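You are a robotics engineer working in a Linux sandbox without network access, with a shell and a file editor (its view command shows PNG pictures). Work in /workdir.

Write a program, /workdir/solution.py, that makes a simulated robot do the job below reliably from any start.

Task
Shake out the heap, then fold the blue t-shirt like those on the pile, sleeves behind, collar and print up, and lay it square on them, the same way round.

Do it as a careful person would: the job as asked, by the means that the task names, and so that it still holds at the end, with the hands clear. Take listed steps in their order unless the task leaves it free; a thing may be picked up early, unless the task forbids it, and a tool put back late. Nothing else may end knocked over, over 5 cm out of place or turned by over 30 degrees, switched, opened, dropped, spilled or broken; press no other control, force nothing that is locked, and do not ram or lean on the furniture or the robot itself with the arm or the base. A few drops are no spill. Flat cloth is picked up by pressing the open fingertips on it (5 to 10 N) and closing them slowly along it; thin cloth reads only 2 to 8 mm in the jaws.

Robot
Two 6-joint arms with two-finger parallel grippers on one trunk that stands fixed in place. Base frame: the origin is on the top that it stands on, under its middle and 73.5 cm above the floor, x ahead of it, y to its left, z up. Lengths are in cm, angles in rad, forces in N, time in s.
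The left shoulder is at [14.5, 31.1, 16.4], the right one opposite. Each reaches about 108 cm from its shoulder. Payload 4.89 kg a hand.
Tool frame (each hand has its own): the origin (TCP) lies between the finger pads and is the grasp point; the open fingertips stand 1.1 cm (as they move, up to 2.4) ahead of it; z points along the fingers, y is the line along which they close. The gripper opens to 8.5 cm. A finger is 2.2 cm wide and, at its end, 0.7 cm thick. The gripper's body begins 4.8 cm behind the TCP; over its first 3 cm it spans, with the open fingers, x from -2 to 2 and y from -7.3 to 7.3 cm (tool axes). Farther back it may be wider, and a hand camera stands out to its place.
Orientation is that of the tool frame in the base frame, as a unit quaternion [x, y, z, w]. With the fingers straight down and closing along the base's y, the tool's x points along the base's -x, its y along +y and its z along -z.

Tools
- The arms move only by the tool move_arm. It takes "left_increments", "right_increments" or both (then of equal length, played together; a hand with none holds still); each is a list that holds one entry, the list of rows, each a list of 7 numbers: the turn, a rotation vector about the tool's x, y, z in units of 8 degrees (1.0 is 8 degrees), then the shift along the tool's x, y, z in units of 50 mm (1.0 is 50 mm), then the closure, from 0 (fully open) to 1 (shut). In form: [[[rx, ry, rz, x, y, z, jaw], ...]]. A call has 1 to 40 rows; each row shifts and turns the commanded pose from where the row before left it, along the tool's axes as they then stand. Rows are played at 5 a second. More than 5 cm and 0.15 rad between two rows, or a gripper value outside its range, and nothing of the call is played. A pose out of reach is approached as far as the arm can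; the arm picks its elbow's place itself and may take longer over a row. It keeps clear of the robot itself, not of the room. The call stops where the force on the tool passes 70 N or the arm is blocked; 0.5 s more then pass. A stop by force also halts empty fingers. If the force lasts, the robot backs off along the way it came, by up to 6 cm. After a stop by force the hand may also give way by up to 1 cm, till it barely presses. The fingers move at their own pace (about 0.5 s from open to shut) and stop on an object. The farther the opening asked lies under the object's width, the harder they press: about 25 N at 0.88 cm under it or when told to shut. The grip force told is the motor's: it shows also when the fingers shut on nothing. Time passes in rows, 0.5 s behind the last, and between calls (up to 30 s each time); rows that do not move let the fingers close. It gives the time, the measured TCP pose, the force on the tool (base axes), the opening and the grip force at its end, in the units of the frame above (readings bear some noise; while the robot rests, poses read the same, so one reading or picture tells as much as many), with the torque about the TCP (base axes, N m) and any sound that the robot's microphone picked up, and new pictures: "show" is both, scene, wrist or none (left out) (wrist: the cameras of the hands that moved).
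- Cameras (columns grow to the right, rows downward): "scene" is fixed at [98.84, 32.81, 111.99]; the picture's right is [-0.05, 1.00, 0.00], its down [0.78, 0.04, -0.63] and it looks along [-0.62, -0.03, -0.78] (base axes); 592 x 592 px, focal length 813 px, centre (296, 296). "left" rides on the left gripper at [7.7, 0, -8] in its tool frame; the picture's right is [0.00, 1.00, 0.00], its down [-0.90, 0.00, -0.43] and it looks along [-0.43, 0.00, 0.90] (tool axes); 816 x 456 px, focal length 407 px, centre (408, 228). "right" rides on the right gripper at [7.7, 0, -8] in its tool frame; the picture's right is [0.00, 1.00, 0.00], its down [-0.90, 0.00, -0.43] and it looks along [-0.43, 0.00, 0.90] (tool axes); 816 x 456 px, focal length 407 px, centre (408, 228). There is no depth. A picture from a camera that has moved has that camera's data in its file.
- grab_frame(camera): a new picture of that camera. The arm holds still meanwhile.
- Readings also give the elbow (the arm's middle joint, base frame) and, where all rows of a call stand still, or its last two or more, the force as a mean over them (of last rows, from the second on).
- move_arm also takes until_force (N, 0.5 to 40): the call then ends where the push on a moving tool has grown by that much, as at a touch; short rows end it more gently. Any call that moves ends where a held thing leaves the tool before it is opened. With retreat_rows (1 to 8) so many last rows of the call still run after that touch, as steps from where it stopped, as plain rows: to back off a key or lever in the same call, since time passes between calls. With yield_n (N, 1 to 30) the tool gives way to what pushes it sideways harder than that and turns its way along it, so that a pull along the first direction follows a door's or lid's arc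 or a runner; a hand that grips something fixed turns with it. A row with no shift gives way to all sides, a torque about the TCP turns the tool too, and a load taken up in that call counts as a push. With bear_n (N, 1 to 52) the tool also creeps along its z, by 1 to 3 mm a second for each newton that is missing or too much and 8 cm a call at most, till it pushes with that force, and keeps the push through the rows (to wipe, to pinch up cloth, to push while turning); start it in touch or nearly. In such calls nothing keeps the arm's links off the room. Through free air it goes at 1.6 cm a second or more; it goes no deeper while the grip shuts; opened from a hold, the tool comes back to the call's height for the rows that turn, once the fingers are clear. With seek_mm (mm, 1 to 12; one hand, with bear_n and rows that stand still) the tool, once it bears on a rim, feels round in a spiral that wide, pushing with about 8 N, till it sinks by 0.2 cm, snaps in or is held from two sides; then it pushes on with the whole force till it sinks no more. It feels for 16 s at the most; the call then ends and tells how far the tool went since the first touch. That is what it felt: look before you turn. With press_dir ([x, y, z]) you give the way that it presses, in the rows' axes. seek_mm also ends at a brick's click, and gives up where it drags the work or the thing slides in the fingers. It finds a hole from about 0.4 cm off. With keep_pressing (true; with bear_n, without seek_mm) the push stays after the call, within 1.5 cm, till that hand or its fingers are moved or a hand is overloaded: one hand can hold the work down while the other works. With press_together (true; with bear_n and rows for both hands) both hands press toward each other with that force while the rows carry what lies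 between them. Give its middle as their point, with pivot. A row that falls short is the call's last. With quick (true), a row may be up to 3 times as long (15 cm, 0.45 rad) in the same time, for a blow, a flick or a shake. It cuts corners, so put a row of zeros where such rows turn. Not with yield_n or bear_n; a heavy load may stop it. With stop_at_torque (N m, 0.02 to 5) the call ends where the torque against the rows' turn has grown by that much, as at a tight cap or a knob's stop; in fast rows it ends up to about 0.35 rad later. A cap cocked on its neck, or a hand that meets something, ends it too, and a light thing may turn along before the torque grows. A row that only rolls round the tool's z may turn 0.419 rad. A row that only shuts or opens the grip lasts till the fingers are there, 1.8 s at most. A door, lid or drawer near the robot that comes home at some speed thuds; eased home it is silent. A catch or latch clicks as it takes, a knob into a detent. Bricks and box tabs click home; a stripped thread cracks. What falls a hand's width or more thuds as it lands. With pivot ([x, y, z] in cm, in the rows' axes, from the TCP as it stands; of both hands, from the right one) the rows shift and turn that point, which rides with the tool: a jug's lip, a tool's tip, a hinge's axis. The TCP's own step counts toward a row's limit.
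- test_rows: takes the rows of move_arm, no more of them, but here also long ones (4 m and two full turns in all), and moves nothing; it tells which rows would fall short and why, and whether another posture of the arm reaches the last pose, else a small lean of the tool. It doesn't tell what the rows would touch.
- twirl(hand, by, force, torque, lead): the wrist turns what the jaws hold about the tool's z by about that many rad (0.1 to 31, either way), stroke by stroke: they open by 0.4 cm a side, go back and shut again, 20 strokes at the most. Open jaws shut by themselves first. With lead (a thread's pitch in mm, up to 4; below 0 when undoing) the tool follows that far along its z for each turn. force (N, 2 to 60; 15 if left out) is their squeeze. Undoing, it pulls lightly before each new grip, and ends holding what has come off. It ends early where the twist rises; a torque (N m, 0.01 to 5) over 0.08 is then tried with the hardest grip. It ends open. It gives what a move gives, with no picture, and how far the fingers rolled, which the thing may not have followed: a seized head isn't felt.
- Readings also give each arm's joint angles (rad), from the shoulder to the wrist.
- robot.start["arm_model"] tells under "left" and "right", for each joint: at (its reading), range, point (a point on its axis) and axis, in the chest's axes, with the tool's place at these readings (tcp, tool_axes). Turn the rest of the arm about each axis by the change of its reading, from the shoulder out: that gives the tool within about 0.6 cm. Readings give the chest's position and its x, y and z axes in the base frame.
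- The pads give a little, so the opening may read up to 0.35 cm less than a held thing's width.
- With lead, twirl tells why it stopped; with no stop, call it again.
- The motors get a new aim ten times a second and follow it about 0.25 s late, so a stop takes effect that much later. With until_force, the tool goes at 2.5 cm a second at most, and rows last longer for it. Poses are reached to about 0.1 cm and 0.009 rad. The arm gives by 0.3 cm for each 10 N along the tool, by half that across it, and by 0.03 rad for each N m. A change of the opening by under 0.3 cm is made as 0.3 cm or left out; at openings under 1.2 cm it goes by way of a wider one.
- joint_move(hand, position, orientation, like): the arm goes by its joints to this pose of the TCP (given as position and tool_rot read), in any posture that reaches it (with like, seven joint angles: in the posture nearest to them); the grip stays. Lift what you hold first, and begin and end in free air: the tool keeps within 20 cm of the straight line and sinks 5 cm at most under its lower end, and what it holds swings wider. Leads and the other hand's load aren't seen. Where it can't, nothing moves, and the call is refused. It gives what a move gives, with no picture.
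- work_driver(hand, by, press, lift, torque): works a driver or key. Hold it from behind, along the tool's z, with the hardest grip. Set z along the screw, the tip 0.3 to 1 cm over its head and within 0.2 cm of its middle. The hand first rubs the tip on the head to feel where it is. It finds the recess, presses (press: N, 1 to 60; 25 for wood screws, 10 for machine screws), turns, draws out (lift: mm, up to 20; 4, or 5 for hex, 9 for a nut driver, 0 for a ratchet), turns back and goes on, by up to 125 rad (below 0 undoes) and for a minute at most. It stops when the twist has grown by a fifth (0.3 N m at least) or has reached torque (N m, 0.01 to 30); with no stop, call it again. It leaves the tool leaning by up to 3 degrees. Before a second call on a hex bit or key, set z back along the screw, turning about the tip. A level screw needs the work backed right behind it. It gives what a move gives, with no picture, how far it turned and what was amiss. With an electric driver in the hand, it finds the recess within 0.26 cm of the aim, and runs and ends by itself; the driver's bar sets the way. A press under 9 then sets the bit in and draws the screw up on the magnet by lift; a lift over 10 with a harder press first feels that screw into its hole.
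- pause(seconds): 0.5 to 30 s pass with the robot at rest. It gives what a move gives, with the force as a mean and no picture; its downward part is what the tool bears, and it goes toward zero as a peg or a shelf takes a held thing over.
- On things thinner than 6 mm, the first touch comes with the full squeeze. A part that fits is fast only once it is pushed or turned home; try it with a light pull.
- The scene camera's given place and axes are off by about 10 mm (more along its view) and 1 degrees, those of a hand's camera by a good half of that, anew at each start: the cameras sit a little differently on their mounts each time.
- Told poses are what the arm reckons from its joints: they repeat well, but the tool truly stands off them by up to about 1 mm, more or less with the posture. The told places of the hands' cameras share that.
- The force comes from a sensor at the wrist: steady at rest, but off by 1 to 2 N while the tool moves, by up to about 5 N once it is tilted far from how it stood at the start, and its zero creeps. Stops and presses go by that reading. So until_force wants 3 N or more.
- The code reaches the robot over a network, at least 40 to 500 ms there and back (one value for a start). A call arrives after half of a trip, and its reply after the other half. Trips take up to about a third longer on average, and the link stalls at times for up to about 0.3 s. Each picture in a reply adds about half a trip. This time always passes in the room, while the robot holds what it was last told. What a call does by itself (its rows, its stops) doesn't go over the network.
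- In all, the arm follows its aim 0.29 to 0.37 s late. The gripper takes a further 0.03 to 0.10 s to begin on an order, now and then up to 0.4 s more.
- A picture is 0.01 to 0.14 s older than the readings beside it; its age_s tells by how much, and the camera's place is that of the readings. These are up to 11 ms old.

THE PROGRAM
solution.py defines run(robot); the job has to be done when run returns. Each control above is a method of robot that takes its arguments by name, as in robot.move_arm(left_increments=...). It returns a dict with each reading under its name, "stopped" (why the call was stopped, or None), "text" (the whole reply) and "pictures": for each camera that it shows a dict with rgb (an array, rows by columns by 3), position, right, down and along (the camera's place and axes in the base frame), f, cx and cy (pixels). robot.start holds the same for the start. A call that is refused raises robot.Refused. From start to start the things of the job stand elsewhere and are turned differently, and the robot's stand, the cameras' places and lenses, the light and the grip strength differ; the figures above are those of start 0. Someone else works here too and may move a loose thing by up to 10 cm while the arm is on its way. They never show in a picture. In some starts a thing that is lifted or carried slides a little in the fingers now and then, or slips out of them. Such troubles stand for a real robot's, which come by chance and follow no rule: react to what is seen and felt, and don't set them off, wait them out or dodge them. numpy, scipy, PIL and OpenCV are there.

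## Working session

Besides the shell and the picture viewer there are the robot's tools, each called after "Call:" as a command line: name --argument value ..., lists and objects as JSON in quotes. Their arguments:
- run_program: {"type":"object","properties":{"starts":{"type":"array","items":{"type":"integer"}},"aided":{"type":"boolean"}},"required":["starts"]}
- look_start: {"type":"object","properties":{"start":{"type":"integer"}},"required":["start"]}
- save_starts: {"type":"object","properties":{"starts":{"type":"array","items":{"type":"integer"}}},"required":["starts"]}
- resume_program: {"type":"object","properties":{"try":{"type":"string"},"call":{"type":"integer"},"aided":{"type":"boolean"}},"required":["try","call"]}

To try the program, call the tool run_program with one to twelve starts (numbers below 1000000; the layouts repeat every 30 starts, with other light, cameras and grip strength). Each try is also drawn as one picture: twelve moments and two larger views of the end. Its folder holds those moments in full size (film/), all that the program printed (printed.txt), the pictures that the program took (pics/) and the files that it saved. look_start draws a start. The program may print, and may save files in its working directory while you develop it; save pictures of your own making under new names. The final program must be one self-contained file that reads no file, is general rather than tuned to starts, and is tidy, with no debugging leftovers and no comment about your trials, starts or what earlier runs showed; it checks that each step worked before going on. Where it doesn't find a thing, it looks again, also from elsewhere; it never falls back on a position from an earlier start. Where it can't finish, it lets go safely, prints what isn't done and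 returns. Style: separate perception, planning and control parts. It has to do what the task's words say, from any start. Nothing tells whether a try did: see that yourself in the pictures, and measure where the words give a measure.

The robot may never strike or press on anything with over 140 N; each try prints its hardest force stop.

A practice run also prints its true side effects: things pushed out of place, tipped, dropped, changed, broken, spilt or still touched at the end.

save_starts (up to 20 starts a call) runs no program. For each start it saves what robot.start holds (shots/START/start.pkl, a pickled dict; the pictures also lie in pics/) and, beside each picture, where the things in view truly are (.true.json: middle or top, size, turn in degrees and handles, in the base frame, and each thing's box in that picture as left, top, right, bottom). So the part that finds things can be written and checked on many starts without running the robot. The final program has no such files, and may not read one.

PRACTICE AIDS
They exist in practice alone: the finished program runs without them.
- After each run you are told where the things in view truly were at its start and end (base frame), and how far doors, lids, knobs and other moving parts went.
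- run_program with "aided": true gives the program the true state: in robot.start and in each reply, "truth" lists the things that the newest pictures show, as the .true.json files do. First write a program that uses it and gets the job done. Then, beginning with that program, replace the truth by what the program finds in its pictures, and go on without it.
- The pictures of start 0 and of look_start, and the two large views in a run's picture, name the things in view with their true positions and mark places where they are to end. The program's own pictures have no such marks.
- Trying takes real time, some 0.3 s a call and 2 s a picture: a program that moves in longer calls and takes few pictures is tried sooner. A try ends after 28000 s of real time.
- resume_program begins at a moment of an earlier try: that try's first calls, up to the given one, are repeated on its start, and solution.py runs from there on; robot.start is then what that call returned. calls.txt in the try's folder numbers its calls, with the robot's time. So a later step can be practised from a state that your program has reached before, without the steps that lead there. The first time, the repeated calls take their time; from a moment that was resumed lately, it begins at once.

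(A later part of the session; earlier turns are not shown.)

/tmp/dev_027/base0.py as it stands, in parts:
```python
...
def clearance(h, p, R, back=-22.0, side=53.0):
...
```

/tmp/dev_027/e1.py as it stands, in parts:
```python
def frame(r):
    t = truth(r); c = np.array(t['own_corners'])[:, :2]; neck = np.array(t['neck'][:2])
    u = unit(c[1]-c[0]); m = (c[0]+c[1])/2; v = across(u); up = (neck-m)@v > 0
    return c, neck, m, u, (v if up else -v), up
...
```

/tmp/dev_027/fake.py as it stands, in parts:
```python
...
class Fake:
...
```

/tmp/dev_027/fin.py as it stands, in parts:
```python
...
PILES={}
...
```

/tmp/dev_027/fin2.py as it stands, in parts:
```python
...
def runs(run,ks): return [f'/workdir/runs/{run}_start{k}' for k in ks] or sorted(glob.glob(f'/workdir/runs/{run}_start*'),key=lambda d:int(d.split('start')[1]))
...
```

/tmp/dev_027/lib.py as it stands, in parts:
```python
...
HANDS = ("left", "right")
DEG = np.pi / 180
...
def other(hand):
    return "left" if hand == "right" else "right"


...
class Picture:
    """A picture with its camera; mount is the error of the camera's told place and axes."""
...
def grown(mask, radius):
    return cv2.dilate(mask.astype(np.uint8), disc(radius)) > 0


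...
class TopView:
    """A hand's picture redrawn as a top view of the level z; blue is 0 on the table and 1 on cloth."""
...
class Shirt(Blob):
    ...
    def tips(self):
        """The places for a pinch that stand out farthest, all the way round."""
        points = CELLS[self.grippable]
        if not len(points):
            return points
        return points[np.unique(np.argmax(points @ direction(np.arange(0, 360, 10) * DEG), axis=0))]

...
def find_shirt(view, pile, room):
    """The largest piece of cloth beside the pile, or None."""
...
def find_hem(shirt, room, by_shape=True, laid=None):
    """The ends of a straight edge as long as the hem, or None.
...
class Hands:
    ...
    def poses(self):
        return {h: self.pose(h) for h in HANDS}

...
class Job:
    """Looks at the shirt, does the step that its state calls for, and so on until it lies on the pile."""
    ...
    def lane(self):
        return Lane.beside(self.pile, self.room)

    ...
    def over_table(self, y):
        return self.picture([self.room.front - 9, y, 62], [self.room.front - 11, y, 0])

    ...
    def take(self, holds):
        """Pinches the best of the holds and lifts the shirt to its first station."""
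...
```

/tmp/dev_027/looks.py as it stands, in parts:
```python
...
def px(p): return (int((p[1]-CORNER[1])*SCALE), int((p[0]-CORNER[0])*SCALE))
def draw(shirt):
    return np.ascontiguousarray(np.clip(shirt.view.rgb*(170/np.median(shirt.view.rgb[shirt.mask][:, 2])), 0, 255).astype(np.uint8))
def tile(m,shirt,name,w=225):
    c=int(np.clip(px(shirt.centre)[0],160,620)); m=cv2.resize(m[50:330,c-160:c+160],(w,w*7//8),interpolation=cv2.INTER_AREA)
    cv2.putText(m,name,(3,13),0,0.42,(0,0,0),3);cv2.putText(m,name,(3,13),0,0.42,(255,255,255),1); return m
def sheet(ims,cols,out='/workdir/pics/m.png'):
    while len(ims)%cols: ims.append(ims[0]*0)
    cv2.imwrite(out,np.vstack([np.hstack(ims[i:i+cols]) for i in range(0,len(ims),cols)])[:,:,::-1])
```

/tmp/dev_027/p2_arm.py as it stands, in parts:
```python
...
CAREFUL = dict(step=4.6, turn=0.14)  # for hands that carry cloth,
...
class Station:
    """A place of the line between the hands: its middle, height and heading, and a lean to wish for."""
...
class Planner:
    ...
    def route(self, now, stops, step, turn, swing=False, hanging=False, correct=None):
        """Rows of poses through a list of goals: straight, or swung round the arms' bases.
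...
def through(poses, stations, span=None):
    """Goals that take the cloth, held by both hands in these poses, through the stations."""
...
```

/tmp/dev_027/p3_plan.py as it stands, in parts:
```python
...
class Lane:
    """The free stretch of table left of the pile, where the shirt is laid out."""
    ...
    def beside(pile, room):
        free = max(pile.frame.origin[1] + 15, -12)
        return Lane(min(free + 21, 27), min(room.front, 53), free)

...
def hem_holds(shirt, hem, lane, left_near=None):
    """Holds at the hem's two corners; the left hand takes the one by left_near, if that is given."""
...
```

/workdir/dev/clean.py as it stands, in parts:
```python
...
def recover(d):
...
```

```bash
cd /workdir; cat dev/x7.py dev/dry.py dev/build.sh; cat dev/fake.py | head -120
```

```text
_route = Planner.route
def route(self, now, stops, step, turn, **k):
    r = _route(self, now, stops, step, turn, **k)
    if step == 2.0 and len(r) == 2 and len(r['left']) > 6:
        F = JOB[0].pile.frame; n = len(r['left'])
        for i in (n//4, n//2, 3*n//4, n-1):
            print_(i, {h: (F.inner(p[i].point[:2]).round(1).tolist(), round(p[i].point[2]), (F.axes @ p[i].lean/DEG).round().tolist()) for h, p in r.items()})
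    return r
Planner.route = route; JOB = []; print_ = print
_init = Job.__init__
def init(s, r): _init(s, r); JOB[:] = [s]
Job.__init__ = init
#!/usr/bin/env python3
"""dry.py starts... : runs solution.py on a kinematic fake with pictures pasted together from earlier runs"""
import sys,os,time,json,glob,pickle; sys.path[:0]=['/workdir','/workdir/dev','/tmp']; os.chdir('/tmp')
import solution as S, fake, numpy as np, cv2
from cam import load
from fin import PILES
if os.environ.get("W"): import why
PILES.setdefault(21,dict(centre=[32.5,-21,3],yaw=80))
def tex(f,z,lane):
    v=S.TopView(S.Picture(load('/workdir/runs/'+f)),z); m=v.cloth()&(S.CELLS[...,0]>9)&(S.CELLS[...,0]<58)
    m=min(S.pieces(m,100),key=lambda p: abs(S.CELLS[p][:,1].mean()-lane)); return v.rgb*(170/np.median(v.rgb[m][:,2])),S.grown(m,0.2),lane
lane=lambda k: min(max(PILES[k]['centre'][1]+15,-12)+21,27)
T=dict(heap=tex('016_start14/pics/002_left.png',.6,24),right=tex('016_start14/pics/017_left.png',.6,lane(14)),wrong=tex('016_start16/pics/017_left.png',.6,lane(16)),
  turned=tex('016_start16/pics/029_left.png',.6,20),flat=tex('016_start14/pics/031_left.png',.6,lane(14)),half=tex('016_start14/pics/042_left.png',.6,lane(14)),junk=tex('016_start2/pics/018_left.png',.6,lane(2)))
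PT=tex('015_start14/pics/009_left.png',4.5,PILES[14]['centre'][1]); PF=S.Frame(np.array(PILES[14]['centre'][:2]),(PILES[14]['yaw']-90)*S.DEG)
def paste(img,t,P):
    c=((P-S.CORNER)*S.SCALE)[...,::-1].astype('f4'); m=cv2.remap(t[1].astype('f4'),c,None,cv2.INTER_LINEAR)[...,None]
    return img*(1-m)+m*cv2.remap(t[0].astype('f4'),c,None,cv2.INTER_LINEAR)
class R(fake.Fake):
    def __init__(s,k,seq):
        super().__init__(k); s.k=k; s.seq=seq; s.was=False; s.front,s.left=(57.5,55) if k in (20,27) else (52.5,73)
        s.pile=S.Frame(np.array(PILES[k]['centre'][:2]),(PILES[k]['yaw']-90)*S.DEG)
    def move_arm(s,**kw):
        r=super().move_arm(**kw); now=min(r['left_width'],r['right_width'])<0.3
        if s.was and not now: s.seq=s.seq[1:]
        s.was=now; return r
    def grab_frame(s,camera):
        s.t+=0.3
        if camera=='scene': return dict(stopped=None,pictures=dict(scene=s.start['pictures']['scene']))
        Rm=S.Rotation.from_quat(s.r[camera+'_tool_rot']); A=Rm.as_matrix()@S.CAMERA_AXES
        d=dict(position=np.array(s.r[camera+'_position'])+Rm.apply(S.CAMERA_PLACE),right=A[:,0],down=A[:,1],along=A[:,2],f=407.,cx=408.,cy=228.)
        p=S.Picture(d); px=np.stack(np.meshgrid(np.arange(816),np.arange(456)),-1); P=p.on_level(px,0.3)
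        img=np.where((P[...,:1]<s.front),[215,170,110],[170,120,80]).astype('f4'); img[P[...,1]>s.left]=[120,115,105]
        st=s.seq[0]
        if st=='heap':
            Q=P-([5,-20] if s.k in (20,27) else 0)
            if s.k not in (2,7,8,10,11,13,14,15,16,17,19,21,22,24,25,27): Q=48-Q
        elif st=='turned': Q=P-[0,max(max(PILES[s.k]['centre'][1]+15,-12)+6,8)-8]
        elif st!='done': Q=P-[0,lane(s.k)-T[st][2]]
        if st!='done': img=paste(img,T[st],Q)
        img=paste(img,PT,PF.outer(s.pile.inner(p.on_level(px,4.5 if st!='done' else 7.5))))
        d['rgb']=img.clip(0,255).astype('u1'); return dict(stopped=None,pictures={camera:d})
for a in sys.argv[1:]:
    k=int(a.rstrip('jw')); wrong=(k not in (2,7,8,10,11,13,14,15,16,17,19,21,22,24,25,27)) or 'w' in a
    r=R(k,['heap']+['junk']*a.count('j')+(['wrong','turned'] if wrong else ['right'])+['flat','half','done'])
    S.fault_on_pile=lambda *x: None
    S.shows_print=lambda *x: r.seq[0]=='wrong'
    out=[]; S.print=lambda *x: out.append(' '.join(map(str,x))); t=time.time()
    if hasattr(S,'LOG'): S.LOG.clear(); S.DRY=True
    S.run(r); print(a,round(r.t),round(time.time()-t),' | '.join(out)[:600])
#!/bin/bash
cd /workdir/dev; cat p0_head.py p1_see.py p2_arm.py $(ls p3_*.py 2>/dev/null) p4_ctl.py $(ls p5_*.py 2>/dev/null) > lib.py; cat lib.py "$@" > ../solution.py
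"""Kinematic stand-in for the robot: catches planning errors without the simulator."""
import pickle, numpy as np, copy
from scipy.spatial.transform import Rotation
class Fake:
    class Refused(Exception): pass
    def __init__(s, k, truths=None, pics=None):
        s.start = pickle.load(open(f'/workdir/shots/{k}/start.pkl', 'rb')); s.r = dict(s.start); s.truths = truths; s.pics = pics; s.t = 0
    def reply(s):
        r = dict(s.r); r['stopped'] = None; r['time_s'] = round(s.t, 1); return r
    def move_arm(s, **kw):
        for h in ('left', 'right'):
            if h+'_increments' not in kw: continue
            rows = kw[h+'_increments'][0]; assert 1 <= len(rows) <= 40
            p = np.array(s.r[h+'_position'], float); R = Rotation.from_quat(s.r[h+'_tool_rot'])
            if 'until_force' in kw: rows = rows[:max(1, len(rows)*2//3)]
            for w in rows:
                lim = 3 if kw.get('quick') else 1
                assert np.linalg.norm(w[3:6]) <= lim and np.linalg.norm(w[:3])*np.radians(8) <= 0.15*lim, w
                p = p+R.apply(np.array(w[3:6])*5); R = R*Rotation.from_rotvec(np.array(w[:3])*np.radians(8))
            s.r[h+'_position'] = list(p); s.r[h+'_tool_rot'] = list(R.as_quat()); s.r[h+'_width'] = max(0.24, 8.5*(1-rows[-1][6]))
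        s.t += 0.2*len(rows)+0.8
        return s.reply()
    def joint_move(s, hand, position, orientation, like):
        s.r[hand+'_position'] = position; s.r[hand+'_tool_rot'] = orientation; return s.reply()
    def pause(s, seconds): s.t += seconds; return s.reply()
    def grab_frame(s, camera):
        r = dict(stopped=None)
        if s.truths: r['truth'] = s.truths.pop(0)
        if s.pics: r['pictures'] = {camera: s.pics.pop(0)}
        return r
    def test_rows(s, **kw):
        for v in kw.values(): assert len(v[0]) <= 40
        return dict(stopped=None, text='every row is in reach')
```

```bash
cd /workdir; ls shots | tr '\n' ' '; python3 - <<'E'
import sys; sys.path.insert(0,'/workdir/dev')
from fin import PILES
for k in sorted(PILES): print(k,PILES[k]['centre'],PILES[k]['yaw'])
E
bash dev/build.sh x7.py; python3 dev/dry.py 21 23 29 22 24 25
```

```text
0 1 10 11 12 13 14 15 16 17 18 19 2 20 21 22 23 24 25 26 27 28 29 3 4 5 6 7 8 9 0 [29.4, -18.4, 3.7] 68.0
1 [34.3, -25.3, 3.7] 78.0
2 [28.5, -9.3, 3.7] 81.0
3 [30.6, -7.6, 3.7] 95.0
4 [28.8, -14.2, 3.7] 105.0
5 [31.8, -22.2, 3.7] 106.0
6 [33.6, -15.8, 3.7] 93.0
7 [31.7, -25.7, 3.7] 76.0
8 [30.8, -24.3, 3.7] 78.0
9 [30.2, -15.3, 3.7] 110.0
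10 [31.9, -12.0, 3.7] 89.0
11 [31.8, -21.8, 3.7] 95.0
12 [34.4, -11.3, 3.7] 81.0
13 [33.4, -18.7, 3.7] 96.0
14 [30.4, -22.5, 3.7] 100.0
15 [28.9, -13.1, 3.7] 109.0
16 [32.6, -24.1, 3.7] 112.0
17 [35.1, -23.5, 3.7] 80.0
18 [31.1, -9.9, 3.7] 110.0
19 [31.1, -24.2, 3.7] 112.0
20 [34.5, -46.8, 3.7] 75.0
22 [33.4, -12.0, 3.7] 84.0
23 [32.7, -23.5, 3.7] 62.0
24 [28.2, -19.0, 3.7] 89.0
25 [33.3, -12.9, 3.7] 105.0
26 [29.3, -16.0, 3.7] 98.0
27 [35.0, -41.3, 3.7] 120.0
28 [33.5, -7.7, 3.7] 74.0
29 [32.0, -23.2, 3.7] 78.0
5 {'left': ([8.9, 4.1], 40, [-21.0, -15.0]), 'right': ([-9.3, 6.2], 40, [-10.0, -3.0])}
10 {'left': ([8.9, 0.3], 35, [-36.0, -26.0]), 'right': ([-9.3, 2.9], 35, [-20.0, -3.0])}
15 {'left': ([8.9, -5.3], 28, [-44.0, -37.0]), 'right': ([-9.3, -2.8], 29, [-29.0, -5.0])}
19 {'left': ([8.9, -10.6], 23, [-44.0, -38.0]), 'right': ([-9.3, -8.1], 23, [-30.0, -5.0])}
3 {'left': ([8.9, -4.8], 18, [-31.0, -38.0]), 'right': ([-9.3, -3.2], 18, [-20.0, -16.0])}
6 {'left': ([8.9, -0.5], 14, [-23.0, -39.0]), 'right': ([-9.3, 0.5], 14, [-14.0, -24.0])}
9 {'left': ([9.0, 3.7], 10, [-20.0, -41.0]), 'right': ([-9.3, 4.1], 10, [-7.0, -32.0])}
12 {'left': ([9.0, 7.9], 6, [-20.0, -43.0]), 'right': ([-9.3, 7.7], 6, [-0.0, -40.0])}
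21 131 9 shirt shaken out | shirt laid flat | shirt halved | shirt stacked
4 {'left': ([-9.3, 5.0], 38, [5.0, -9.0]), 'right': ([8.9, 2.5], 38, [0.0, 0.0])}
8 {'left': ([-9.3, -0.0], 33, [5.0, -9.0]), 'right': ([8.9, -2.6], 33, [0.0, 0.0])}
12 {'left': ([-9.3, -5.1], 27, [5.0, -9.0]), 'right': ([8.9, -7.7], 27, [0.0, 0.0])}
15 {'left': ([-9.3, -8.9], 23, [5.0, -9.0]), 'right': ([8.9, -11.5], 23, [0.0, 0.0])}
3 {'left': ([-9.3, -4.2], 18, [3.0, -18.0]), 'right': ([8.9, -5.9], 18, [0.0, -11.0])}
7 {'left': ([-9.3, 0.6], 14, [2.0, -27.0]), 'right': ([8.9, -0.3], 14, [0.0, -23.0])}
10 {'left': ([-9.3, 4.1], 10, [1.0, -33.0]), 'right': ([9.0, 3.8], 10, [0.0, -31.0])}
13 {'left': ([-9.3, 7.7], 6, [0.0, -40.0]), 'right': ([9.0, 8.0], 6, [0.0, -40.0])}
23 155 11 shirt shaken out | shirt turned | shirt laid flat | shirt halved | shirt stacked
3 {'left': ([-9.2, 6.0], 39, [10.0, 2.0]), 'right': ([8.9, 3.5], 39, [0.0, 0.0])}
7 {'left': ([-9.2, 0.8], 34, [12.0, -8.0]), 'right': ([8.9, -1.8], 34, [0.0, 0.0])}
11 {'left': ([-9.2, -4.5], 28, [13.0, -11.0]), 'right': ([8.9, -7.0], 28, [2.0, -10.0])}
14 {'left': ([-9.2, -8.4], 23, [14.0, -18.0]), 'right': ([8.9, -11.0], 23, [2.0, -10.0])}
3 {'left': ([-9.3, -3.8], 18, [10.0, -24.0]), 'right': ([8.9, -5.6], 18, [1.0, -18.0])}
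7 {'left': ([-9.3, 0.8], 14, [6.0, -30.0]), 'right': ([8.9, -0.1], 14, [1.0, -27.0])}
10 {'left': ([-9.3, 4.2], 10, [3.0, -35.0]), 'right': ([9.0, 3.9], 10, [0.0, -34.0])}
13 {'left': ([-9.3, 7.7], 6, [0.0, -40.0]), 'right': ([9.0, 8.0], 6, [0.0, -40.0])}
29 154 11 shirt shaken out | shirt turned | shirt laid flat | shirt halved | shirt stacked
3 {'left': ([8.9, 3.5], 39, [-10.0, -1.0]), 'right': ([-9.3, 6.1], 39, [0.0, 0.0])}
7 {'left': ([8.9, -1.7], 34, [-20.0, -2.0]), 'right': ([-9.3, 0.8], 34, [1.0, -10.0])}
11 {'left': ([8.9, -7.1], 28, [-30.0, -3.0]), 'right': ([-9.3, -4.6], 28, [-9.0, -11.0])}
14 {'left': ([8.9, -11.1], 23, [-30.0, -3.0]), 'right': ([-9.3, -8.6], 23, [-8.0, -21.0])}
3 {'left': ([8.9, -5.6], 18, [-21.0, -13.0]), 'right': ([-9.3, -3.9], 18, [-6.0, -26.0])}
7 {'left': ([8.9, -0.2], 14, [-17.0, -24.0]), 'right': ([-9.3, 0.7], 14, [-3.0, -32.0])}
10 {'left': ([9.0, 3.8], 10, [-16.0, -33.0]), 'right': ([-9.3, 4.2], 10, [-2.0, -36.0])}
13 {'left': ([9.0, 8.3], 6, [-11.0, -31.0]), 'right': ([-9.3, 7.7], 6, [-0.0, -40.0])}
22 131 10 shirt shaken out | shirt laid flat | shirt halved | shirt stacked
4 {'left': ([8.9, 3.9], 40, [-15.0, -0.0]), 'right': ([-9.3, 6.2], 40, [-4.0, -11.0])}
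9 {'left': ([8.9, -0.5], 35, [-38.0, -8.0]), 'right': ([-9.3, 2.1], 35, [-18.0, -10.0])}
14 {'left': ([8.9, -5.7], 29, [-50.0, -20.0]), 'right': ([-9.3, -3.1], 29, [-30.0, -10.0])}
18 {'left': ([8.9, -10.9], 23, [-50.0, -20.0]), 'right': ([-9.3, -8.3], 23, [-30.0, -10.0])}
3 {'left': ([8.9, -5.0], 18, [-34.0, -26.0]), 'right': ([-9.3, -3.3], 18, [-21.0, -20.0])}
6 {'left': ([8.9, -0.6], 14, [-25.0, -31.0]), 'right': ([-9.3, 0.4], 14, [-14.0, -26.0])}
9 {'left': ([9.0, 3.7], 10, [-21.0, -36.0]), 'right': ([-9.3, 4.0], 10, [-7.0, -33.0])}
12 {'left': ([9.0, 8.0], 6, [-20.0, -40.0]), 'right': ([-9.3, 7.7], 6, [0.0, -40.0])}
24 131 9 shirt shaken out | shirt laid flat | shirt halved | shirt stacked
4 {'left': ([8.9, 2.2], 38, [-15.0, 4.0]), 'right': ([-9.3, 4.8], 38, [-1.0, -5.0])}
8 {'left': ([8.9, -2.1], 33, [-32.0, -2.0]), 'right': ([-9.3, 0.5], 33, [-12.0, -7.0])}
12 {'left': ([8.9, -7.5], 28, [-32.0, -2.0]), 'right': ([-9.3, -4.9], 28, [-12.0, -7.0])}
15 {'left': ([8.9, -11.5], 23, [-32.0, -2.0]), 'right': ([-9.3, -9.0], 23, [-12.0, -7.0])}
3 {'left': ([8.9, -5.9], 18, [-22.0, -13.0]), 'right': ([-9.3, -4.1], 18, [-9.0, -16.0])}
7 {'left': ([8.9, -0.3], 14, [-13.0, -24.0]), 'right': ([-9.3, 0.6], 14, [-5.0, -26.0])}
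10 {'left': ([9.0, 3.9], 10, [-14.0, -30.0]), 'right': ([-9.3, 4.1], 10, [-3.0, -33.0])}
13 {'left': ([9.0, 8.1], 6, [-10.0, -37.0]), 'right': ([-9.4, 7.7], 6, [-0.0, -40.0])}
25 132 9 shirt shaken out | shirt laid flat | shirt halved | shirt stacked
```

```bash
cd /workdir; bash dev/build.sh; python3 dev/last.py 025; for r in 022 023 024; do ls -d runs/${r}_* | tr '\n' ' '; echo; done
```

```text
60s1 print [0.  1.2] 1.1 far [-10.1 -11.  -11.2] near [11.  10.9 10.7] bot [11.6 11.7 11.7] top [-10.5 -10.2 -10.4] hmax 7.7
61s1 print [-0.2  1. ] 0.0 far [-10.1 -10.9 -11.2] near [10.4 10.4 10.3] bot [12.3 12.  11.8] top [-10.  -10.1 -10.2] hmax 7.4
62s1 print [-0.3  1.4] -0.7 far [-10.2 -10.8 -10.6] near [10.9 10.6 10.5] bot [12.2 11.7 11.8] top [-10.6 -10.6 -12.2] hmax 7.4
63s0 print [-0.4  1.4] -1.4 far [ -9.8 -10.9 -11.3] near [10.9 10.7 10.5] bot [12.  11.9 11.7] top [-11.2 -10.7 -12.1] hmax 8.0
64s1 print [0.  1.2] 0.5 far [-10.5 -10.5 -10.4] near [10.4 10.2 10.1] bot [11.4 11.2 11.3] top [ -9.9 -10.  -11. ] hmax 7.6
65s1 print [-0.7  1.4] 0.4 far [-10.9 -11.  -11.4] near [10.6 10.6 10.6] bot [11.2 11.3 11.2] top [-10.9 -11.1 -11.8] hmax 7.4
66s3 print [-0.4  1.1] -0.7 far [-10.2 -10.9 -11. ] near [10.3 10.2 10.1] bot [11.1 11.1 11.1] top [-10.4 -10.3 -11.5] hmax 6.9
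67s0 print [-0.1  1. ] 1.2 far [-10.7 -11.1 -11.1] near [10.8 10.8 10.8] bot [12.6 12.1 11.5] top [-10.2 -11.  -12. ] hmax 7.8
68s1 print [-1.   1.3] 0.2 far [-10.9 -11.5 -11.8] near [11.4 11.  10.8] bot [11.4 11.2 10.9] top [-10.8 -11.2 -12. ] hmax 8.3
74s1 print [-0.3  1. ] -0.7 far [-10.6 -10.7 -10.3] near [10.3 10.2 10.2] bot [11.  11.  11.2] top [-10.3 -10.5 -11.8] hmax 7.1
80s3 print [-0.1  1.1] 2.4 far [-10.1 -11.2 -10.9] near [10.8 10.7 10.9] bot [12.3 12.  11.9] top [-10.9 -10.9 -11.2] hmax 7.6
87s1 print [-0.2  1. ] 3.5 far [ -9.  -10.8 -10.9] near [10.2 10.5 10.5] bot [11.2 11.7 11.3] top [-10.4 -10.5 -11.5] hmax 7.4
runs/022_start33 runs/022_start36 runs/022_start45 runs/022_start46 runs/022_start47 runs/022_start48 runs/022_start49 runs/022_start50 runs/022_start51 runs/022_start52 runs/022_start53 runs/022_start57 
runs/023_start30 runs/023_start31 runs/023_start34 runs/023_start35 runs/023_start38 runs/023_start39 runs/023_start41 runs/023_start43 runs/023_start50 runs/023_start54 runs/023_start56 runs/023_start57 
runs/024_start32 runs/024_start34 runs/024_start37 runs/024_start39 runs/024_start40 runs/024_start41 runs/024_start44 runs/024_start50 runs/024_start55 runs/024_start57 runs/024_start58 runs/024_start59 
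```

```bash
cd /workdir; cat /tmp/t20.py; python3 /tmp/t20.py 026; grep -h "own" runs/026_start69/log.txt | tail -1
```

```text
import sys,re; sys.path.insert(0,'/workdir/dev')
from looks import *
from fin2 import runs
for d in runs(sys.argv[1],[]):
    mount,pile=state(d); F=pile.frame; last=None
    for l in open(d+'/log.txt'):
        if l.strip().startswith('own '): last=l
        if l.startswith('INSPECT'):
            m=re.search(r'neck (\[.*?\]) open (\S+) top (\S+) corners (.*)',last); c=F.inner(np.array(eval(m[4]))[:,:2])
            far=c[np.argsort(c[:,1])[:2]]; near=c[np.argsort(c[:,1])[2:]]; far=far[np.argsort(far[:,0])]; near=near[np.argsort(near[:,0])]
            print(d.split('start')[1],'top',m[3],'ptop',round(pile.top,1),'far',far.round(1).tolist(),'near',near.round(1).tolist(),'neck',F.inner(eval(m[1])[:2]).round(1),l.strip())
69 top 8.1 ptop 4.2 far [[-10.0, -8.7], [10.1, -9.9]] near [[-10.0, 9.4], [10.0, 8.8]] neck [-10.8  -0.3] INSPECT 0 [[5.2, -7.0]] None
69 top 7.4 ptop 4.2 far [[-9.9, -8.9], [10.1, -10.0]] near [[-10.0, 9.3], [10.0, 8.9]] neck [-10.7  -0.4] INSPECT 1 [] None
70 top 8.4 ptop 4.3 far [[-10.2, -7.9], [9.6, -9.5]] near [[-10.4, 8.7], [10.2, 9.0]] neck [-10.1  -0.2] INSPECT 0 [[-1.8, -0.6], [8.4, -6.8], [3.2, 4.6]] None
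70 top 7.7 ptop 4.3 far [[-9.0, -9.2], [9.7, -10.0]] near [[-9.9, 9.3], [10.1, 8.9]] neck [-10.1  -0.2] INSPECT 1 [[-1.6, -0.2], [6.0, -7.0]] None
71 top 9.4 ptop 4.3 far [[-9.5, -9.7], [10.7, -5.2]] near [[-10.4, 9.3], [10.8, 8.5]] neck [-10.8  -0.1] INSPECT 0 [[1.2, -6.8], [8.4, -1.6], [-4.2, -1.6]] it bulges
71 top 8.8 ptop 4.3 far [[-9.4, -9.8], [10.7, -5.6]] near [[-10.3, 9.2], [10.8, 8.4]] neck [-10.7  -0.2] INSPECT 1 [[2.0, -6.6]] it bulges
71 top 8.9 ptop 4.3 far [[-10.2, -7.8], [10.9, -6.4]] near [[-10.6, 9.6], [10.6, 8.7]] neck [-10.8   1.2] INSPECT 2 [[5.6, -7.0], [-6.4, -7.0], [8.2, -1.8]] it bulges
71 top 7.9 ptop 4.3 far [[-9.3, -9.0], [10.7, -6.5]] near [[-10.6, 9.6], [10.6, 8.6]] neck [-10.8   1.2] INSPECT 3 [[5.4, -6.6]] None
72 top 9.1 ptop 4.6 far [[-9.7, -9.6], [9.5, -9.1]] near [[-10.5, 9.9], [10.3, 8.9]] neck [-11.    1.3] INSPECT 0 [[7.4, -6.2], [8.0, -1.0]] it bulges
72 top 7.8 ptop 4.6 far [[-9.7, -9.7], [9.4, -9.2]] near [[-10.5, 9.9], [10.3, 8.9]] neck [-11.1   1.2] INSPECT 1 [[5.0, -7.0]] None
73 top 10.0 ptop 4.0 far [[-9.4, -9.7], [10.1, -7.6]] near [[-10.9, 9.1], [10.1, 9.5]] neck [-11.4  -0.4] INSPECT 0 [[8.2, -6.8], [-2.2, 0.8]] it bulges
73 top 8.3 ptop 4.0 far [[-9.4, -9.9], [10.3, -8.0]] near [[-10.9, 9.1], [10.1, 9.5]] neck [-11.3  -0.5] INSPECT 1 [[7.0, -6.6], [-3.2, 0.8]] None
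75 top 9.2 ptop 4.3 far [[-8.2, -10.3], [10.7, -6.0]] near [[-10.0, 9.0], [10.0, 9.3]] neck [-10.4  -0.4] INSPECT 0 [[8.2, -4.6], [-0.0, -4.6], [8.4, 0.6]] it bulges
75 top 8.1 ptop 4.3 far [[-8.9, -10.1], [10.5, -6.6]] near [[-10.4, 8.0], [10.0, 8.8]] neck [-10.4  -0.5] INSPECT 1 [[6.0, -5.2]] None
76 top 8.9 ptop 4.0 far [[-8.5, -9.5], [11.5, -8.6]] near [[-10.1, 9.3], [9.6, 9.6]] neck [-10.5  -0. ] INSPECT 0 [[8.6, -7.0], [5.6, 4.6]] None
76 top 7.7 ptop 4.0 far [[-8.5, -9.5], [11.5, -8.7]] near [[-10.0, 9.3], [10.3, 9.1]] neck [-10.4  -0.1] INSPECT 1 [] None
77 top 8.5 ptop 4.3 far [[-9.9, -8.0], [8.5, -10.6]] near [[-9.9, 9.8], [11.2, 8.7]] neck [-10.4   1.2] INSPECT 0 [[2.2, -7.0], [-7.2, -6.6]] None
77 top 7.9 ptop 4.3 far [[-9.8, -8.2], [8.4, -10.8]] near [[-9.9, 9.8], [11.2, 8.7]] neck [-10.5   1.2] INSPECT 1 [[-6.6, -7.0], [4.8, -7.0]] None
78 top 9.5 ptop 4.1 far [[-9.8, -9.5], [10.9, -7.3]] near [[-10.5, 9.3], [9.6, 8.8]] neck [-11.3  -0. ] INSPECT 0 [[7.9, -6.4], [-1.7, -6.8], [8.5, -1.2]] it bulges
78 top 8.1 ptop 4.1 far [[-9.9, -9.7], [10.8, -7.7]] near [[-10.5, 9.1], [9.6, 8.5]] neck [-11.3  -0.1] INSPECT 1 [[5.9, -7.0]] None
79 top 9.5 ptop 4.1 far [[-10.0, -8.3], [9.2, -7.5]] near [[-9.8, 9.7], [10.6, 8.6]] neck [-10.5   1.5] INSPECT 0 [[6.1, -6.5], [-2.7, -6.9]] it bulges
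79 top 8.8 ptop 4.1 far [[-10.9, -6.9], [6.9, -9.4]] near [[-9.8, 9.7], [10.6, 8.5]] neck [-10.5   1.5] INSPECT 1 [[5.1, -6.3], [-4.5, -4.7]] it bulges
79 top 9.4 ptop 4.1 far [[-12.3, -7.6], [9.4, -8.5]] near [[-12.0, 8.9], [10.4, 8.6]] neck [-10.2   0.4] INSPECT 2 [[6.5, -6.9], [-8.7, 5.5]] it bulges
79 top 8.0 ptop 4.1 far [[-12.4, -7.8], [9.3, -8.6]] near [[-12.2, 8.9], [10.3, 8.7]] neck [-10.2   0.2] INSPECT 3 [[5.7, -6.9]] None
110 top 8.4 ptop 4.2 far [[-7.9, -10.2], [11.9, -9.2]] near [[-10.1, 9.1], [10.4, 9.4]] neck [-9.7 -1.1] INSPECT 0 [] None
117 top 9.5 ptop 4.1 far [[-8.3, -8.9], [12.2, -7.5]] near [[-9.6, 8.3], [10.5, 8.7]] neck [-9.4 -1.6] INSPECT 0 [[8.4, -7.1], [8.8, -1.9], [-4.0, -4.3]] None
117 top 8.1 ptop 4.1 far [[-8.3, -9.5], [12.3, -7.9]] near [[-9.7, 8.2], [10.5, 8.6]] neck [-9.2 -1.9] INSPECT 1 [[5.6, -5.5]] None
      own [[23.2, -19.3, 4.9], [19.6, -15.8, 4.9], [29.5, -20.4, 5.7], [29.5, -14.0, 4.8]] neck [20.6, -19.4, 5.2] open 0.29 top 7.4 corners [[43.4, -21.1, 5.4], [36.7, -3.4, 6.0], [17.8, -10.1, 6.6], [24.3, -27.1, 4.4]]
```

```bash
cd /workdir; cat > /tmp/t30.py <<'E'
import sys; sys.path.insert(0,'/workdir/dev')
from clean import *
d=runs(sys.argv[1],[sys.argv[2]])[0]; lo,hi=int(sys.argv[3]),int(sys.argv[4])
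mount,pile,room,fs,P,out=recover(d); print(room,pile.frame,Lane.beside(pile,room)); ims=[]
for f,p in zip(fs,P):
    n=int(os.path.basename(f)[:3])
    if lo<=n<=hi and np.linalg.norm(p['position'][:2]-pile.frame.origin)>16:
        v=TopView(Picture(p,mount),0.6); s=find_shirt(v,pile,room)
        if s is None: print(n,'none'); continue
        m=draw(s); m[grown(s.mask,0.2)&~s.mask]=255
        for t in s.tips(): cv2.circle(m,px(t),2,(255,0,0),-1)
        h=find_hem(s,room)
        if h: cv2.line(m,px(h[0]),px(h[1]),(255,0,255),1)
        print(n,p['position'].round(),s.centre.round(),np.ptp(s.points,axis=0).round())
        ims.append(tile(m,s,str(n),300))
sheet(ims,6)
E
python3 /tmp/t30.py 027 207 128 999
```

```text
Room(front=57.4, left=53.8, back=-24.0) Frame(origin=array([ 35.44611514, -40.93042988]), angle=np.float64(0.5311404583999597)) Lane(y=9, front=53, beside_pile=-12)
141 none
143 [48. 12. 59.] [39.  1.] [25. 20.]
145 [45.  2. 42.] [39.  2.] [26. 21.]
161 none
163 [49. 12. 59.] [42. 15.] [27. 41.]
181 none
183 [49. 12. 59.] [33.  8.] [35. 17.]
198 none
200 [48. 12. 59.] [41.  9.] [26. 42.]
214 none
216 [49. 12. 59.] [41.  7.] [32. 48.]
231 none
233 [48. 12. 59.] [36.  9.] [37. 47.]
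252 none
254 [48. 12. 59.] [34.  6.] [35. 20.]
263 none
265 [48. 12. 59.] [35.  6.] [36. 20.]
273 none
275 [48. 12. 59.] [35.  6.] [36. 20.]
284 none
286 [49. 12. 59.] [35.  6.] [37. 20.]
295 none
297 [49. 11. 59.] [35.  6.] [37. 20.]
306 none
308 [49. 12. 59.] [35.  6.] [37. 20.]
322 none
324 [49. 12. 59.] [37.  7.] [38. 43.]
336 none
338 [48. 12. 59.] [38.  8.] [43. 37.]
348 none
351 [48. 11. 59.] [38.  8.] [23. 39.]
364 none
368 none
386 none
391 none
403 none
405 [48. 12. 59.] [39.  1.] [26. 21.]
407 [45.  1. 42.] [39.  1.] [26. 22.]
421 none
423 [48. 12. 59.] [41. 12.] [31. 34.]
440 none
442 [49. 12. 59.] [34.  9.] [35. 24.]
450 none
452 [49. 11. 59.] [34.  9.] [36. 24.]
```

View /workdir/pics/m.png

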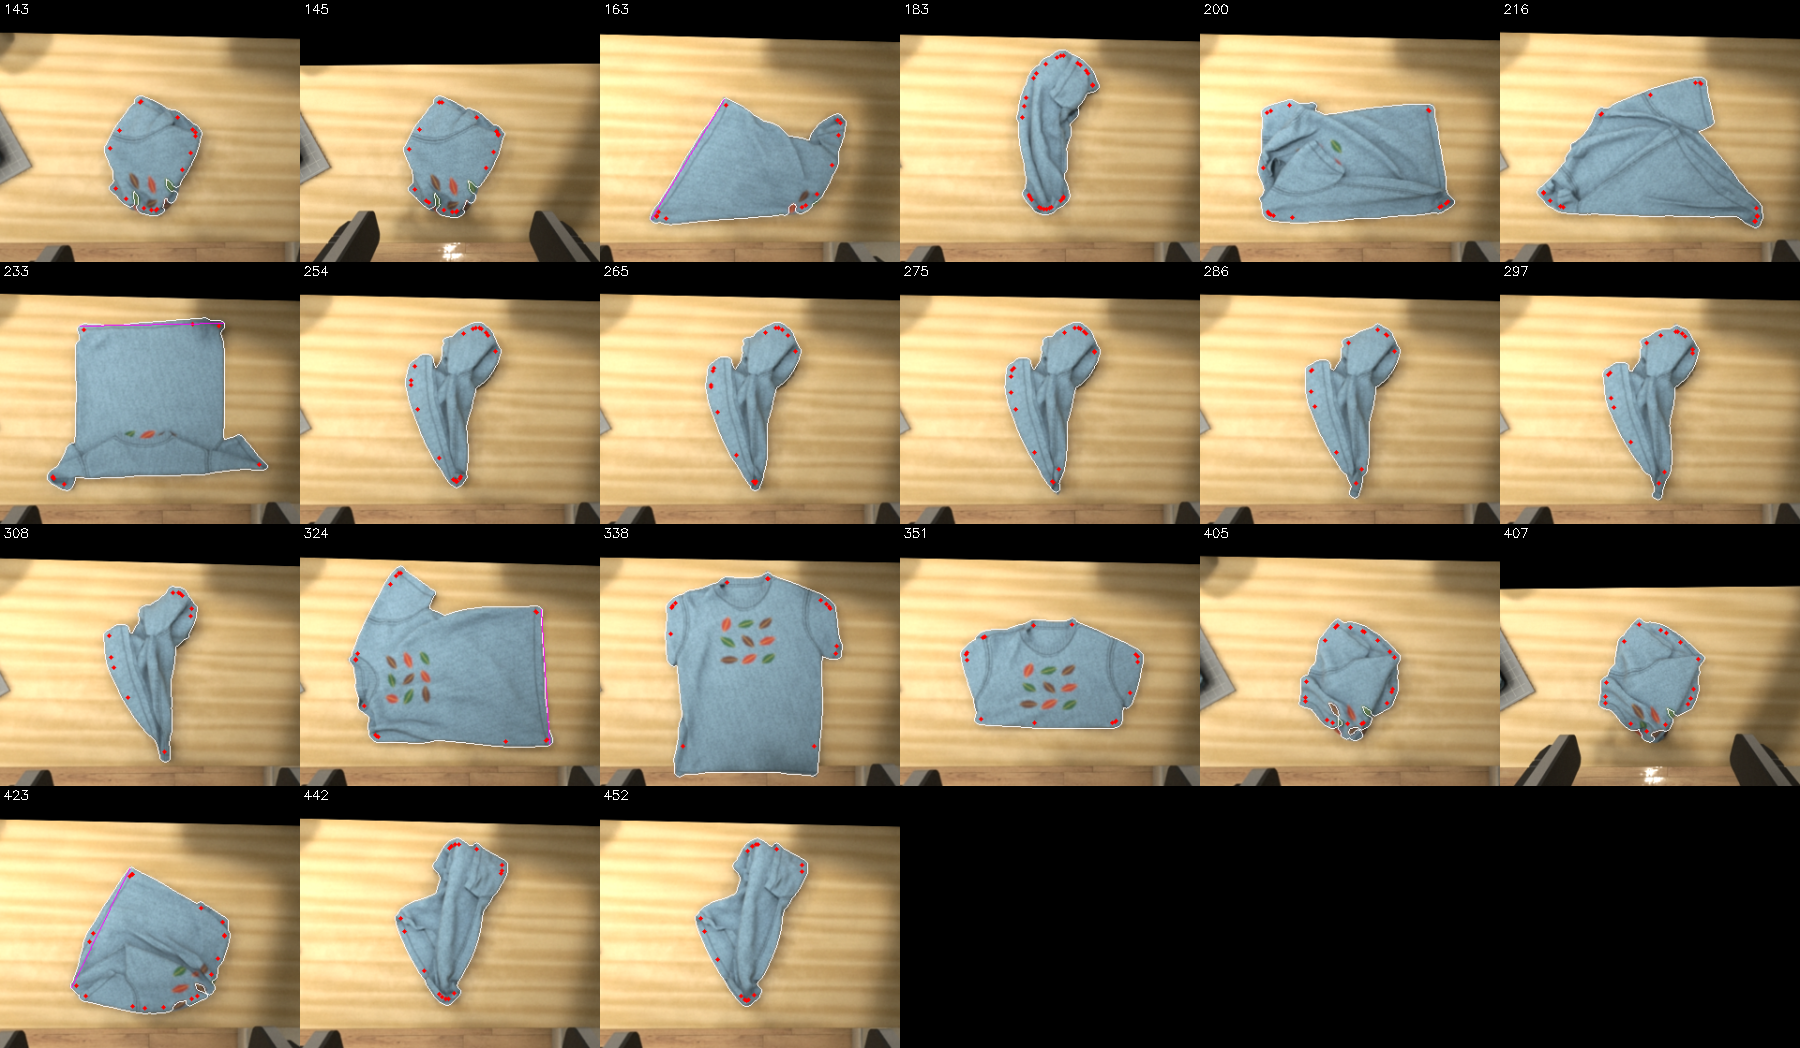

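```bash
cd /workdir; sed -n '112,260p' runs/027_start207/calls.txt | awk '{printf "%s:%s:%s  ", $1,$2,substr($4,1,4)} NR%8==0{print ""}'; ls runs/027_start207/film
```

```text
112:229.4:move  113:231.6:move  114:234.9:move  115:234.9:grab  116:237.2:move  117:237.3:grab  118:239.0:move  119:239.1:grab  
120:241.0:test  121:244.3:move  122:245.4:move  123:253.6:move  124:255.2:move  125:258.7:move  126:262.4:move  127:263.6:move  
128:265.4:move  129:270.8:move  130:272.6:move  131:275.6:move  132:275.6:grab  133:278.2:move  134:278.3:grab  135:279.3:test  
136:282.3:move  137:283.5:move  138:287.1:move  139:288.7:move  140:292.4:move  141:296.7:move  142:296.8:grab  143:299.8:move  
144:302.2:move  145:304.8:move  146:307.1:move  147:311.3:move  148:313.1:move  149:315.2:move  150:315.3:grab  151:317.5:move  
152:317.6:grab  153:319.9:test  154:323.5:move  155:324.6:move  156:337.6:move  157:339.2:move  158:343.1:move  159:345.9:move  
160:347.1:move  161:348.9:move  162:354.1:move  163:355.9:move  164:358.6:move  165:358.7:grab  166:361.0:move  167:361.1:grab  
168:362.5:test  169:365.5:move  170:366.7:move  171:370.3:move  172:371.8:move  173:374.6:move  174:377.2:move  175:378.1:move  
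176:379.9:move  177:384.6:move  178:386.4:move  179:389.2:move  180:389.3:grab  181:391.6:move  182:391.6:grab  183:393.4:test  
184:396.2:move  185:397.4:move  186:405.7:move  187:407.3:move  188:410.9:move  189:413.5:move  190:414.5:move  191:416.2:move  
192:420.9:move  193:422.7:move  194:425.4:move  195:425.5:grab  196:427.8:move  197:427.9:grab  198:428.8:test  199:432.2:move  
200:433.5:move  201:441.7:move  202:443.3:move  203:447.5:move  204:449.0:move  205:449.0:grab  206:454.3:move  207:456.3:move  
208:459.8:move  209:465.2:move  210:467.8:move  211:472.0:move  212:474.2:move  213:476.4:move  214:476.4:grab  215:478.6:move  
216:478.7:grab  217:479.9:test  218:483.5:move  219:484.7:move  220:492.6:move  221:494.2:move  222:496.0:move  223:499.8:move  
224:499.9:grab  225:502.2:move  226:502.3:grab  227:503.7:test  228:507.2:move  229:508.4:move  230:516.5:move  231:518.1:move  
232:519.9:move  233:523.5:move  234:523.6:grab  235:525.8:move  236:525.9:grab  237:527.9:test  238:531.1:move  239:532.3:move  
240:540.3:move  241:541.8:move  242:543.6:move  243:546.8:move  244:546.9:grab  245:549.1:move  246:549.1:grab  247:550.5:test  
248:553.7:move  249:554.9:move  250:562.9:move  251:564.4:move  252:566.2:move  253:570.4:move  254:570.4:grab  255:572.9:move  
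256:572.9:grab  257:574.9:test  258:579.2:move  259:580.4:move  260:588.3:move  00_0s.png
01_43s.png
02_80s.png
03_109s.png
04_165s.png
05_244s.png
06_338s.png
07_449s.png
08_629s.png
09_732s.png
10_856s.png
11_923s.png
```

```bash
cd /workdir; cat > /tmp/t31.py <<'E'
import sys; sys.path.insert(0,'/workdir/dev')
from clean import *
import fake
d='/workdir/runs/027_start207'
mount,pile,room,fs,P,out=recover(d)
def tryroute(job,st,span):
    try:
        p=job.planner.route(job.hands.poses(),through(job.hands.poses(),st,span),hanging=True,**CAREFUL)
        return 'ok room %s maxlean %d'%([round(job.planner.clearance(h,p[h],p[other(h)]).min(),1) for h in HANDS],max(np.linalg.norm(x.lean) for h in HANDS for x in p[h])/DEG)
    except NoWay: return 'NO'
for n in (163,233,423):
    p=P[[int(os.path.basename(f)[:3]) for f in fs].index(n)]
    s=find_shirt(TopView(Picture(p,mount),0.6),pile,room); hem=find_hem(s,room)
    job=Job(fake.Fake(27)); job.pile=pile; job.planner.room=room; job.over_table(job.lane.y)
    hold,span=job.take(hem_holds(s,hem,job.lane))
    print(n,np.round(hem,1).tolist(),{h:(x.point.round(1).tolist(),round(x.yaw/DEG),(x.lean/DEG).round().tolist()) for h,x in job.hands.poses().items()})
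    for angle in (0,np.pi):
      for x,y in ((34,8),(37,8),(34,0),(37,0),(34,-6)):
        print('  ',round(angle),x,y,tryroute(job,[Station(np.array([x,y+sh]),z,angle) for sh,z in ((22,46),(22,24),(0,1))],span))
E
python3 /tmp/t31.py
```

```text
Traceback (most recent call last):
  File "/tmp/t31.py", line 14, in <module>
    job=Job(fake.Fake(27)); job.pile=pile; job.planner.room=room; job.over_table(job.lane.y)
                                                                  ~~~~~~~~~~~~~~^^^^^^^^^^^^
  File "/workdir/dev/lib.py", line 1258, in over_table
    return self.picture([self.room.front - 9, y, 62], [self.room.front - 11, y, 0])
           ~~~~~~~~~~~~^^^^^^^^^^^^^^^^^^^^^^^^^^^^^^^^^^^^^^^^^^^^^^^^^^^^^^^^^^^^
  File "/workdir/dev/lib.py", line 1252, in picture
    return self.robot.grab_frame(camera="left")["pictures"]["left"]
           ~~~~~~~~~~~~~~~~~~~~~~~~~~~~~~~~~~~~^^^^^^^^^^^^
KeyError: 'pictures'
```

```bash
cd /workdir; sed -i 's/job=Job(fake.Fake(27));/job=Job(fake.Fake(27,pics=[0]*99));/' /tmp/t31.py; python3 /tmp/t31.py
```

```text
163 [[27.2, 9.0], [52.8, -6.6]] {'left': ([36.0, 20.3, 53.0], -90, [-20.0, 10.0]), 'right': ([36.0, -6.3, 53.0], -90, [0.0, 0.0])}
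   0 34 8 NO
   0 37 8 NO
   0 34 0 NO
   0 37 0 NO
   0 34 -6 NO
   3 34 8 ok room [np.float64(1.5), np.float64(2.7)] maxlean 36
   3 37 8 ok room [np.float64(1.8), np.float64(2.9)] maxlean 31
   3 34 0 ok room [np.float64(2.1), np.float64(3.1)] maxlean 42
   3 37 0 ok room [np.float64(2.1), np.float64(3.1)] maxlean 36
   3 34 -6 ok room [np.float64(0.9), np.float64(3.1)] maxlean 42
233 [[19.0, 24.2], [19.6, -6.4]] {'left': ([36.0, 20.5, 53.0], -90, [-20.0, -10.0]), 'right': ([36.0, -6.5, 53.0], 90, [0.0, 0.0])}
   0 34 8 ok room [np.float64(0.1), np.float64(1.1)] maxlean 29
   0 37 8 ok room [np.float64(-0.1), np.float64(2.0)] maxlean 29
   0 34 0 ok room [np.float64(1.0), np.float64(1.0)] maxlean 19
   0 37 0 ok room [np.float64(1.0), np.float64(1.8)] maxlean 20
   0 34 -6 ok room [np.float64(3.1), np.float64(3.1)] maxlean 19
   3 34 8 ok room [np.float64(1.4), np.float64(2.9)] maxlean 36
   3 37 8 ok room [np.float64(1.5), np.float64(2.7)] maxlean 36
   3 34 0 ok room [np.float64(2.0), np.float64(3.0)] maxlean 42
   3 37 0 ok room [np.float64(2.1), np.float64(3.7)] maxlean 36
   3 34 -6 ok room [np.float64(2.4), np.float64(3.6)] maxlean 50
423 [[23.6, 7.2], [49.0, -5.2]] {'left': ([36.0, 19.7, 53.0], -90, [-20.0, 10.0]), 'right': ([36.0, -5.7, 53.0], -90, [0.0, 0.0])}
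   0 34 8 NO
   0 37 8 NO
   0 34 0 NO
   0 37 0 NO
   0 34 -6 NO
   3 34 8 ok room [np.float64(2.1), np.float64(3.3)] maxlean 42
   3 37 8 ok room [np.float64(1.4), np.float64(3.4)] maxlean 29
   3 34 0 ok room [np.float64(2.3), np.float64(3.2)] maxlean 42
   3 37 0 ok room [np.float64(1.7), np.float64(3.8)] maxlean 36
   3 34 -6 ok room [np.float64(1.2), np.float64(2.2)] maxlean 42
```

```bash
cd /workdir; tr '\n' '|' < runs/027_start205/printed.txt; echo; tr '\n' '|' < runs/027_start209/printed.txt; echo;  tr '\n' '|' < runs/027_start200/printed.txt; echo; python3 /tmp/t30.py 027 205 180 999 | grep -v none | wc -l; cp pics/m.png /tmp/a.png; python3 /tmp/t30.py 027 209 150 999 | grep -v none | wc -l; python3 -c "
import cv2,numpy as np
cv2.imwrite('pics/m.png',cv2.resize(np.vstack([cv2.imread('/tmp/a.png'),cv2.imread('pics/m.png')]),None,fx=.8,fy=.8,interpolation=cv2.INTER_AREA))"
```

```text
shirt shaken out|shirt turned|shirt laid flat|shirt shaken out|shirt laid flat|shirt halved|shirt stacked|it sticks out: folding it again|shirt trailed out|shirt shaken out|shirt laid flat|shirt shaken out|shirt shaken out|shirt shaken out|shirt laid flat|shirt halved|shirt stacked|it bulges: folding it again|shirt trailed out|shirt shaken out|shirt shaken out|shirt shaken out|shirt trailed out|shirt trailed out|shirt shaken out|shirt shaken out|shirt shaken out|shirt laid flat|shirt shaken out|shirt turned|shirt laid flat|shirt halved|shirt stacked|Not done: the shirt is on the pile, but it sticks out.|
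shirt shaken out|shirt turned|shirt laid flat|shirt halved|shirt stacked|it is not of the pile's size: folding it again|shirt trailed out|shirt shaken out|shirt shaken out|setback: no clear path|shirt shaken out|shirt shaken out|shirt shaken out|shirt turned|shirt laid flat|shirt halved|shirt stacked|
shirt shaken out|shirt turned|shirt laid flat|shirt halved|shirt stacked|it bulges: folding it again|shirt trailed out|shirt shaken out|shirt shaken out|shirt shaken out|shirt shaken out|shirt turned|shirt laid flat|shirt halved|shirt stacked|
29
12
```

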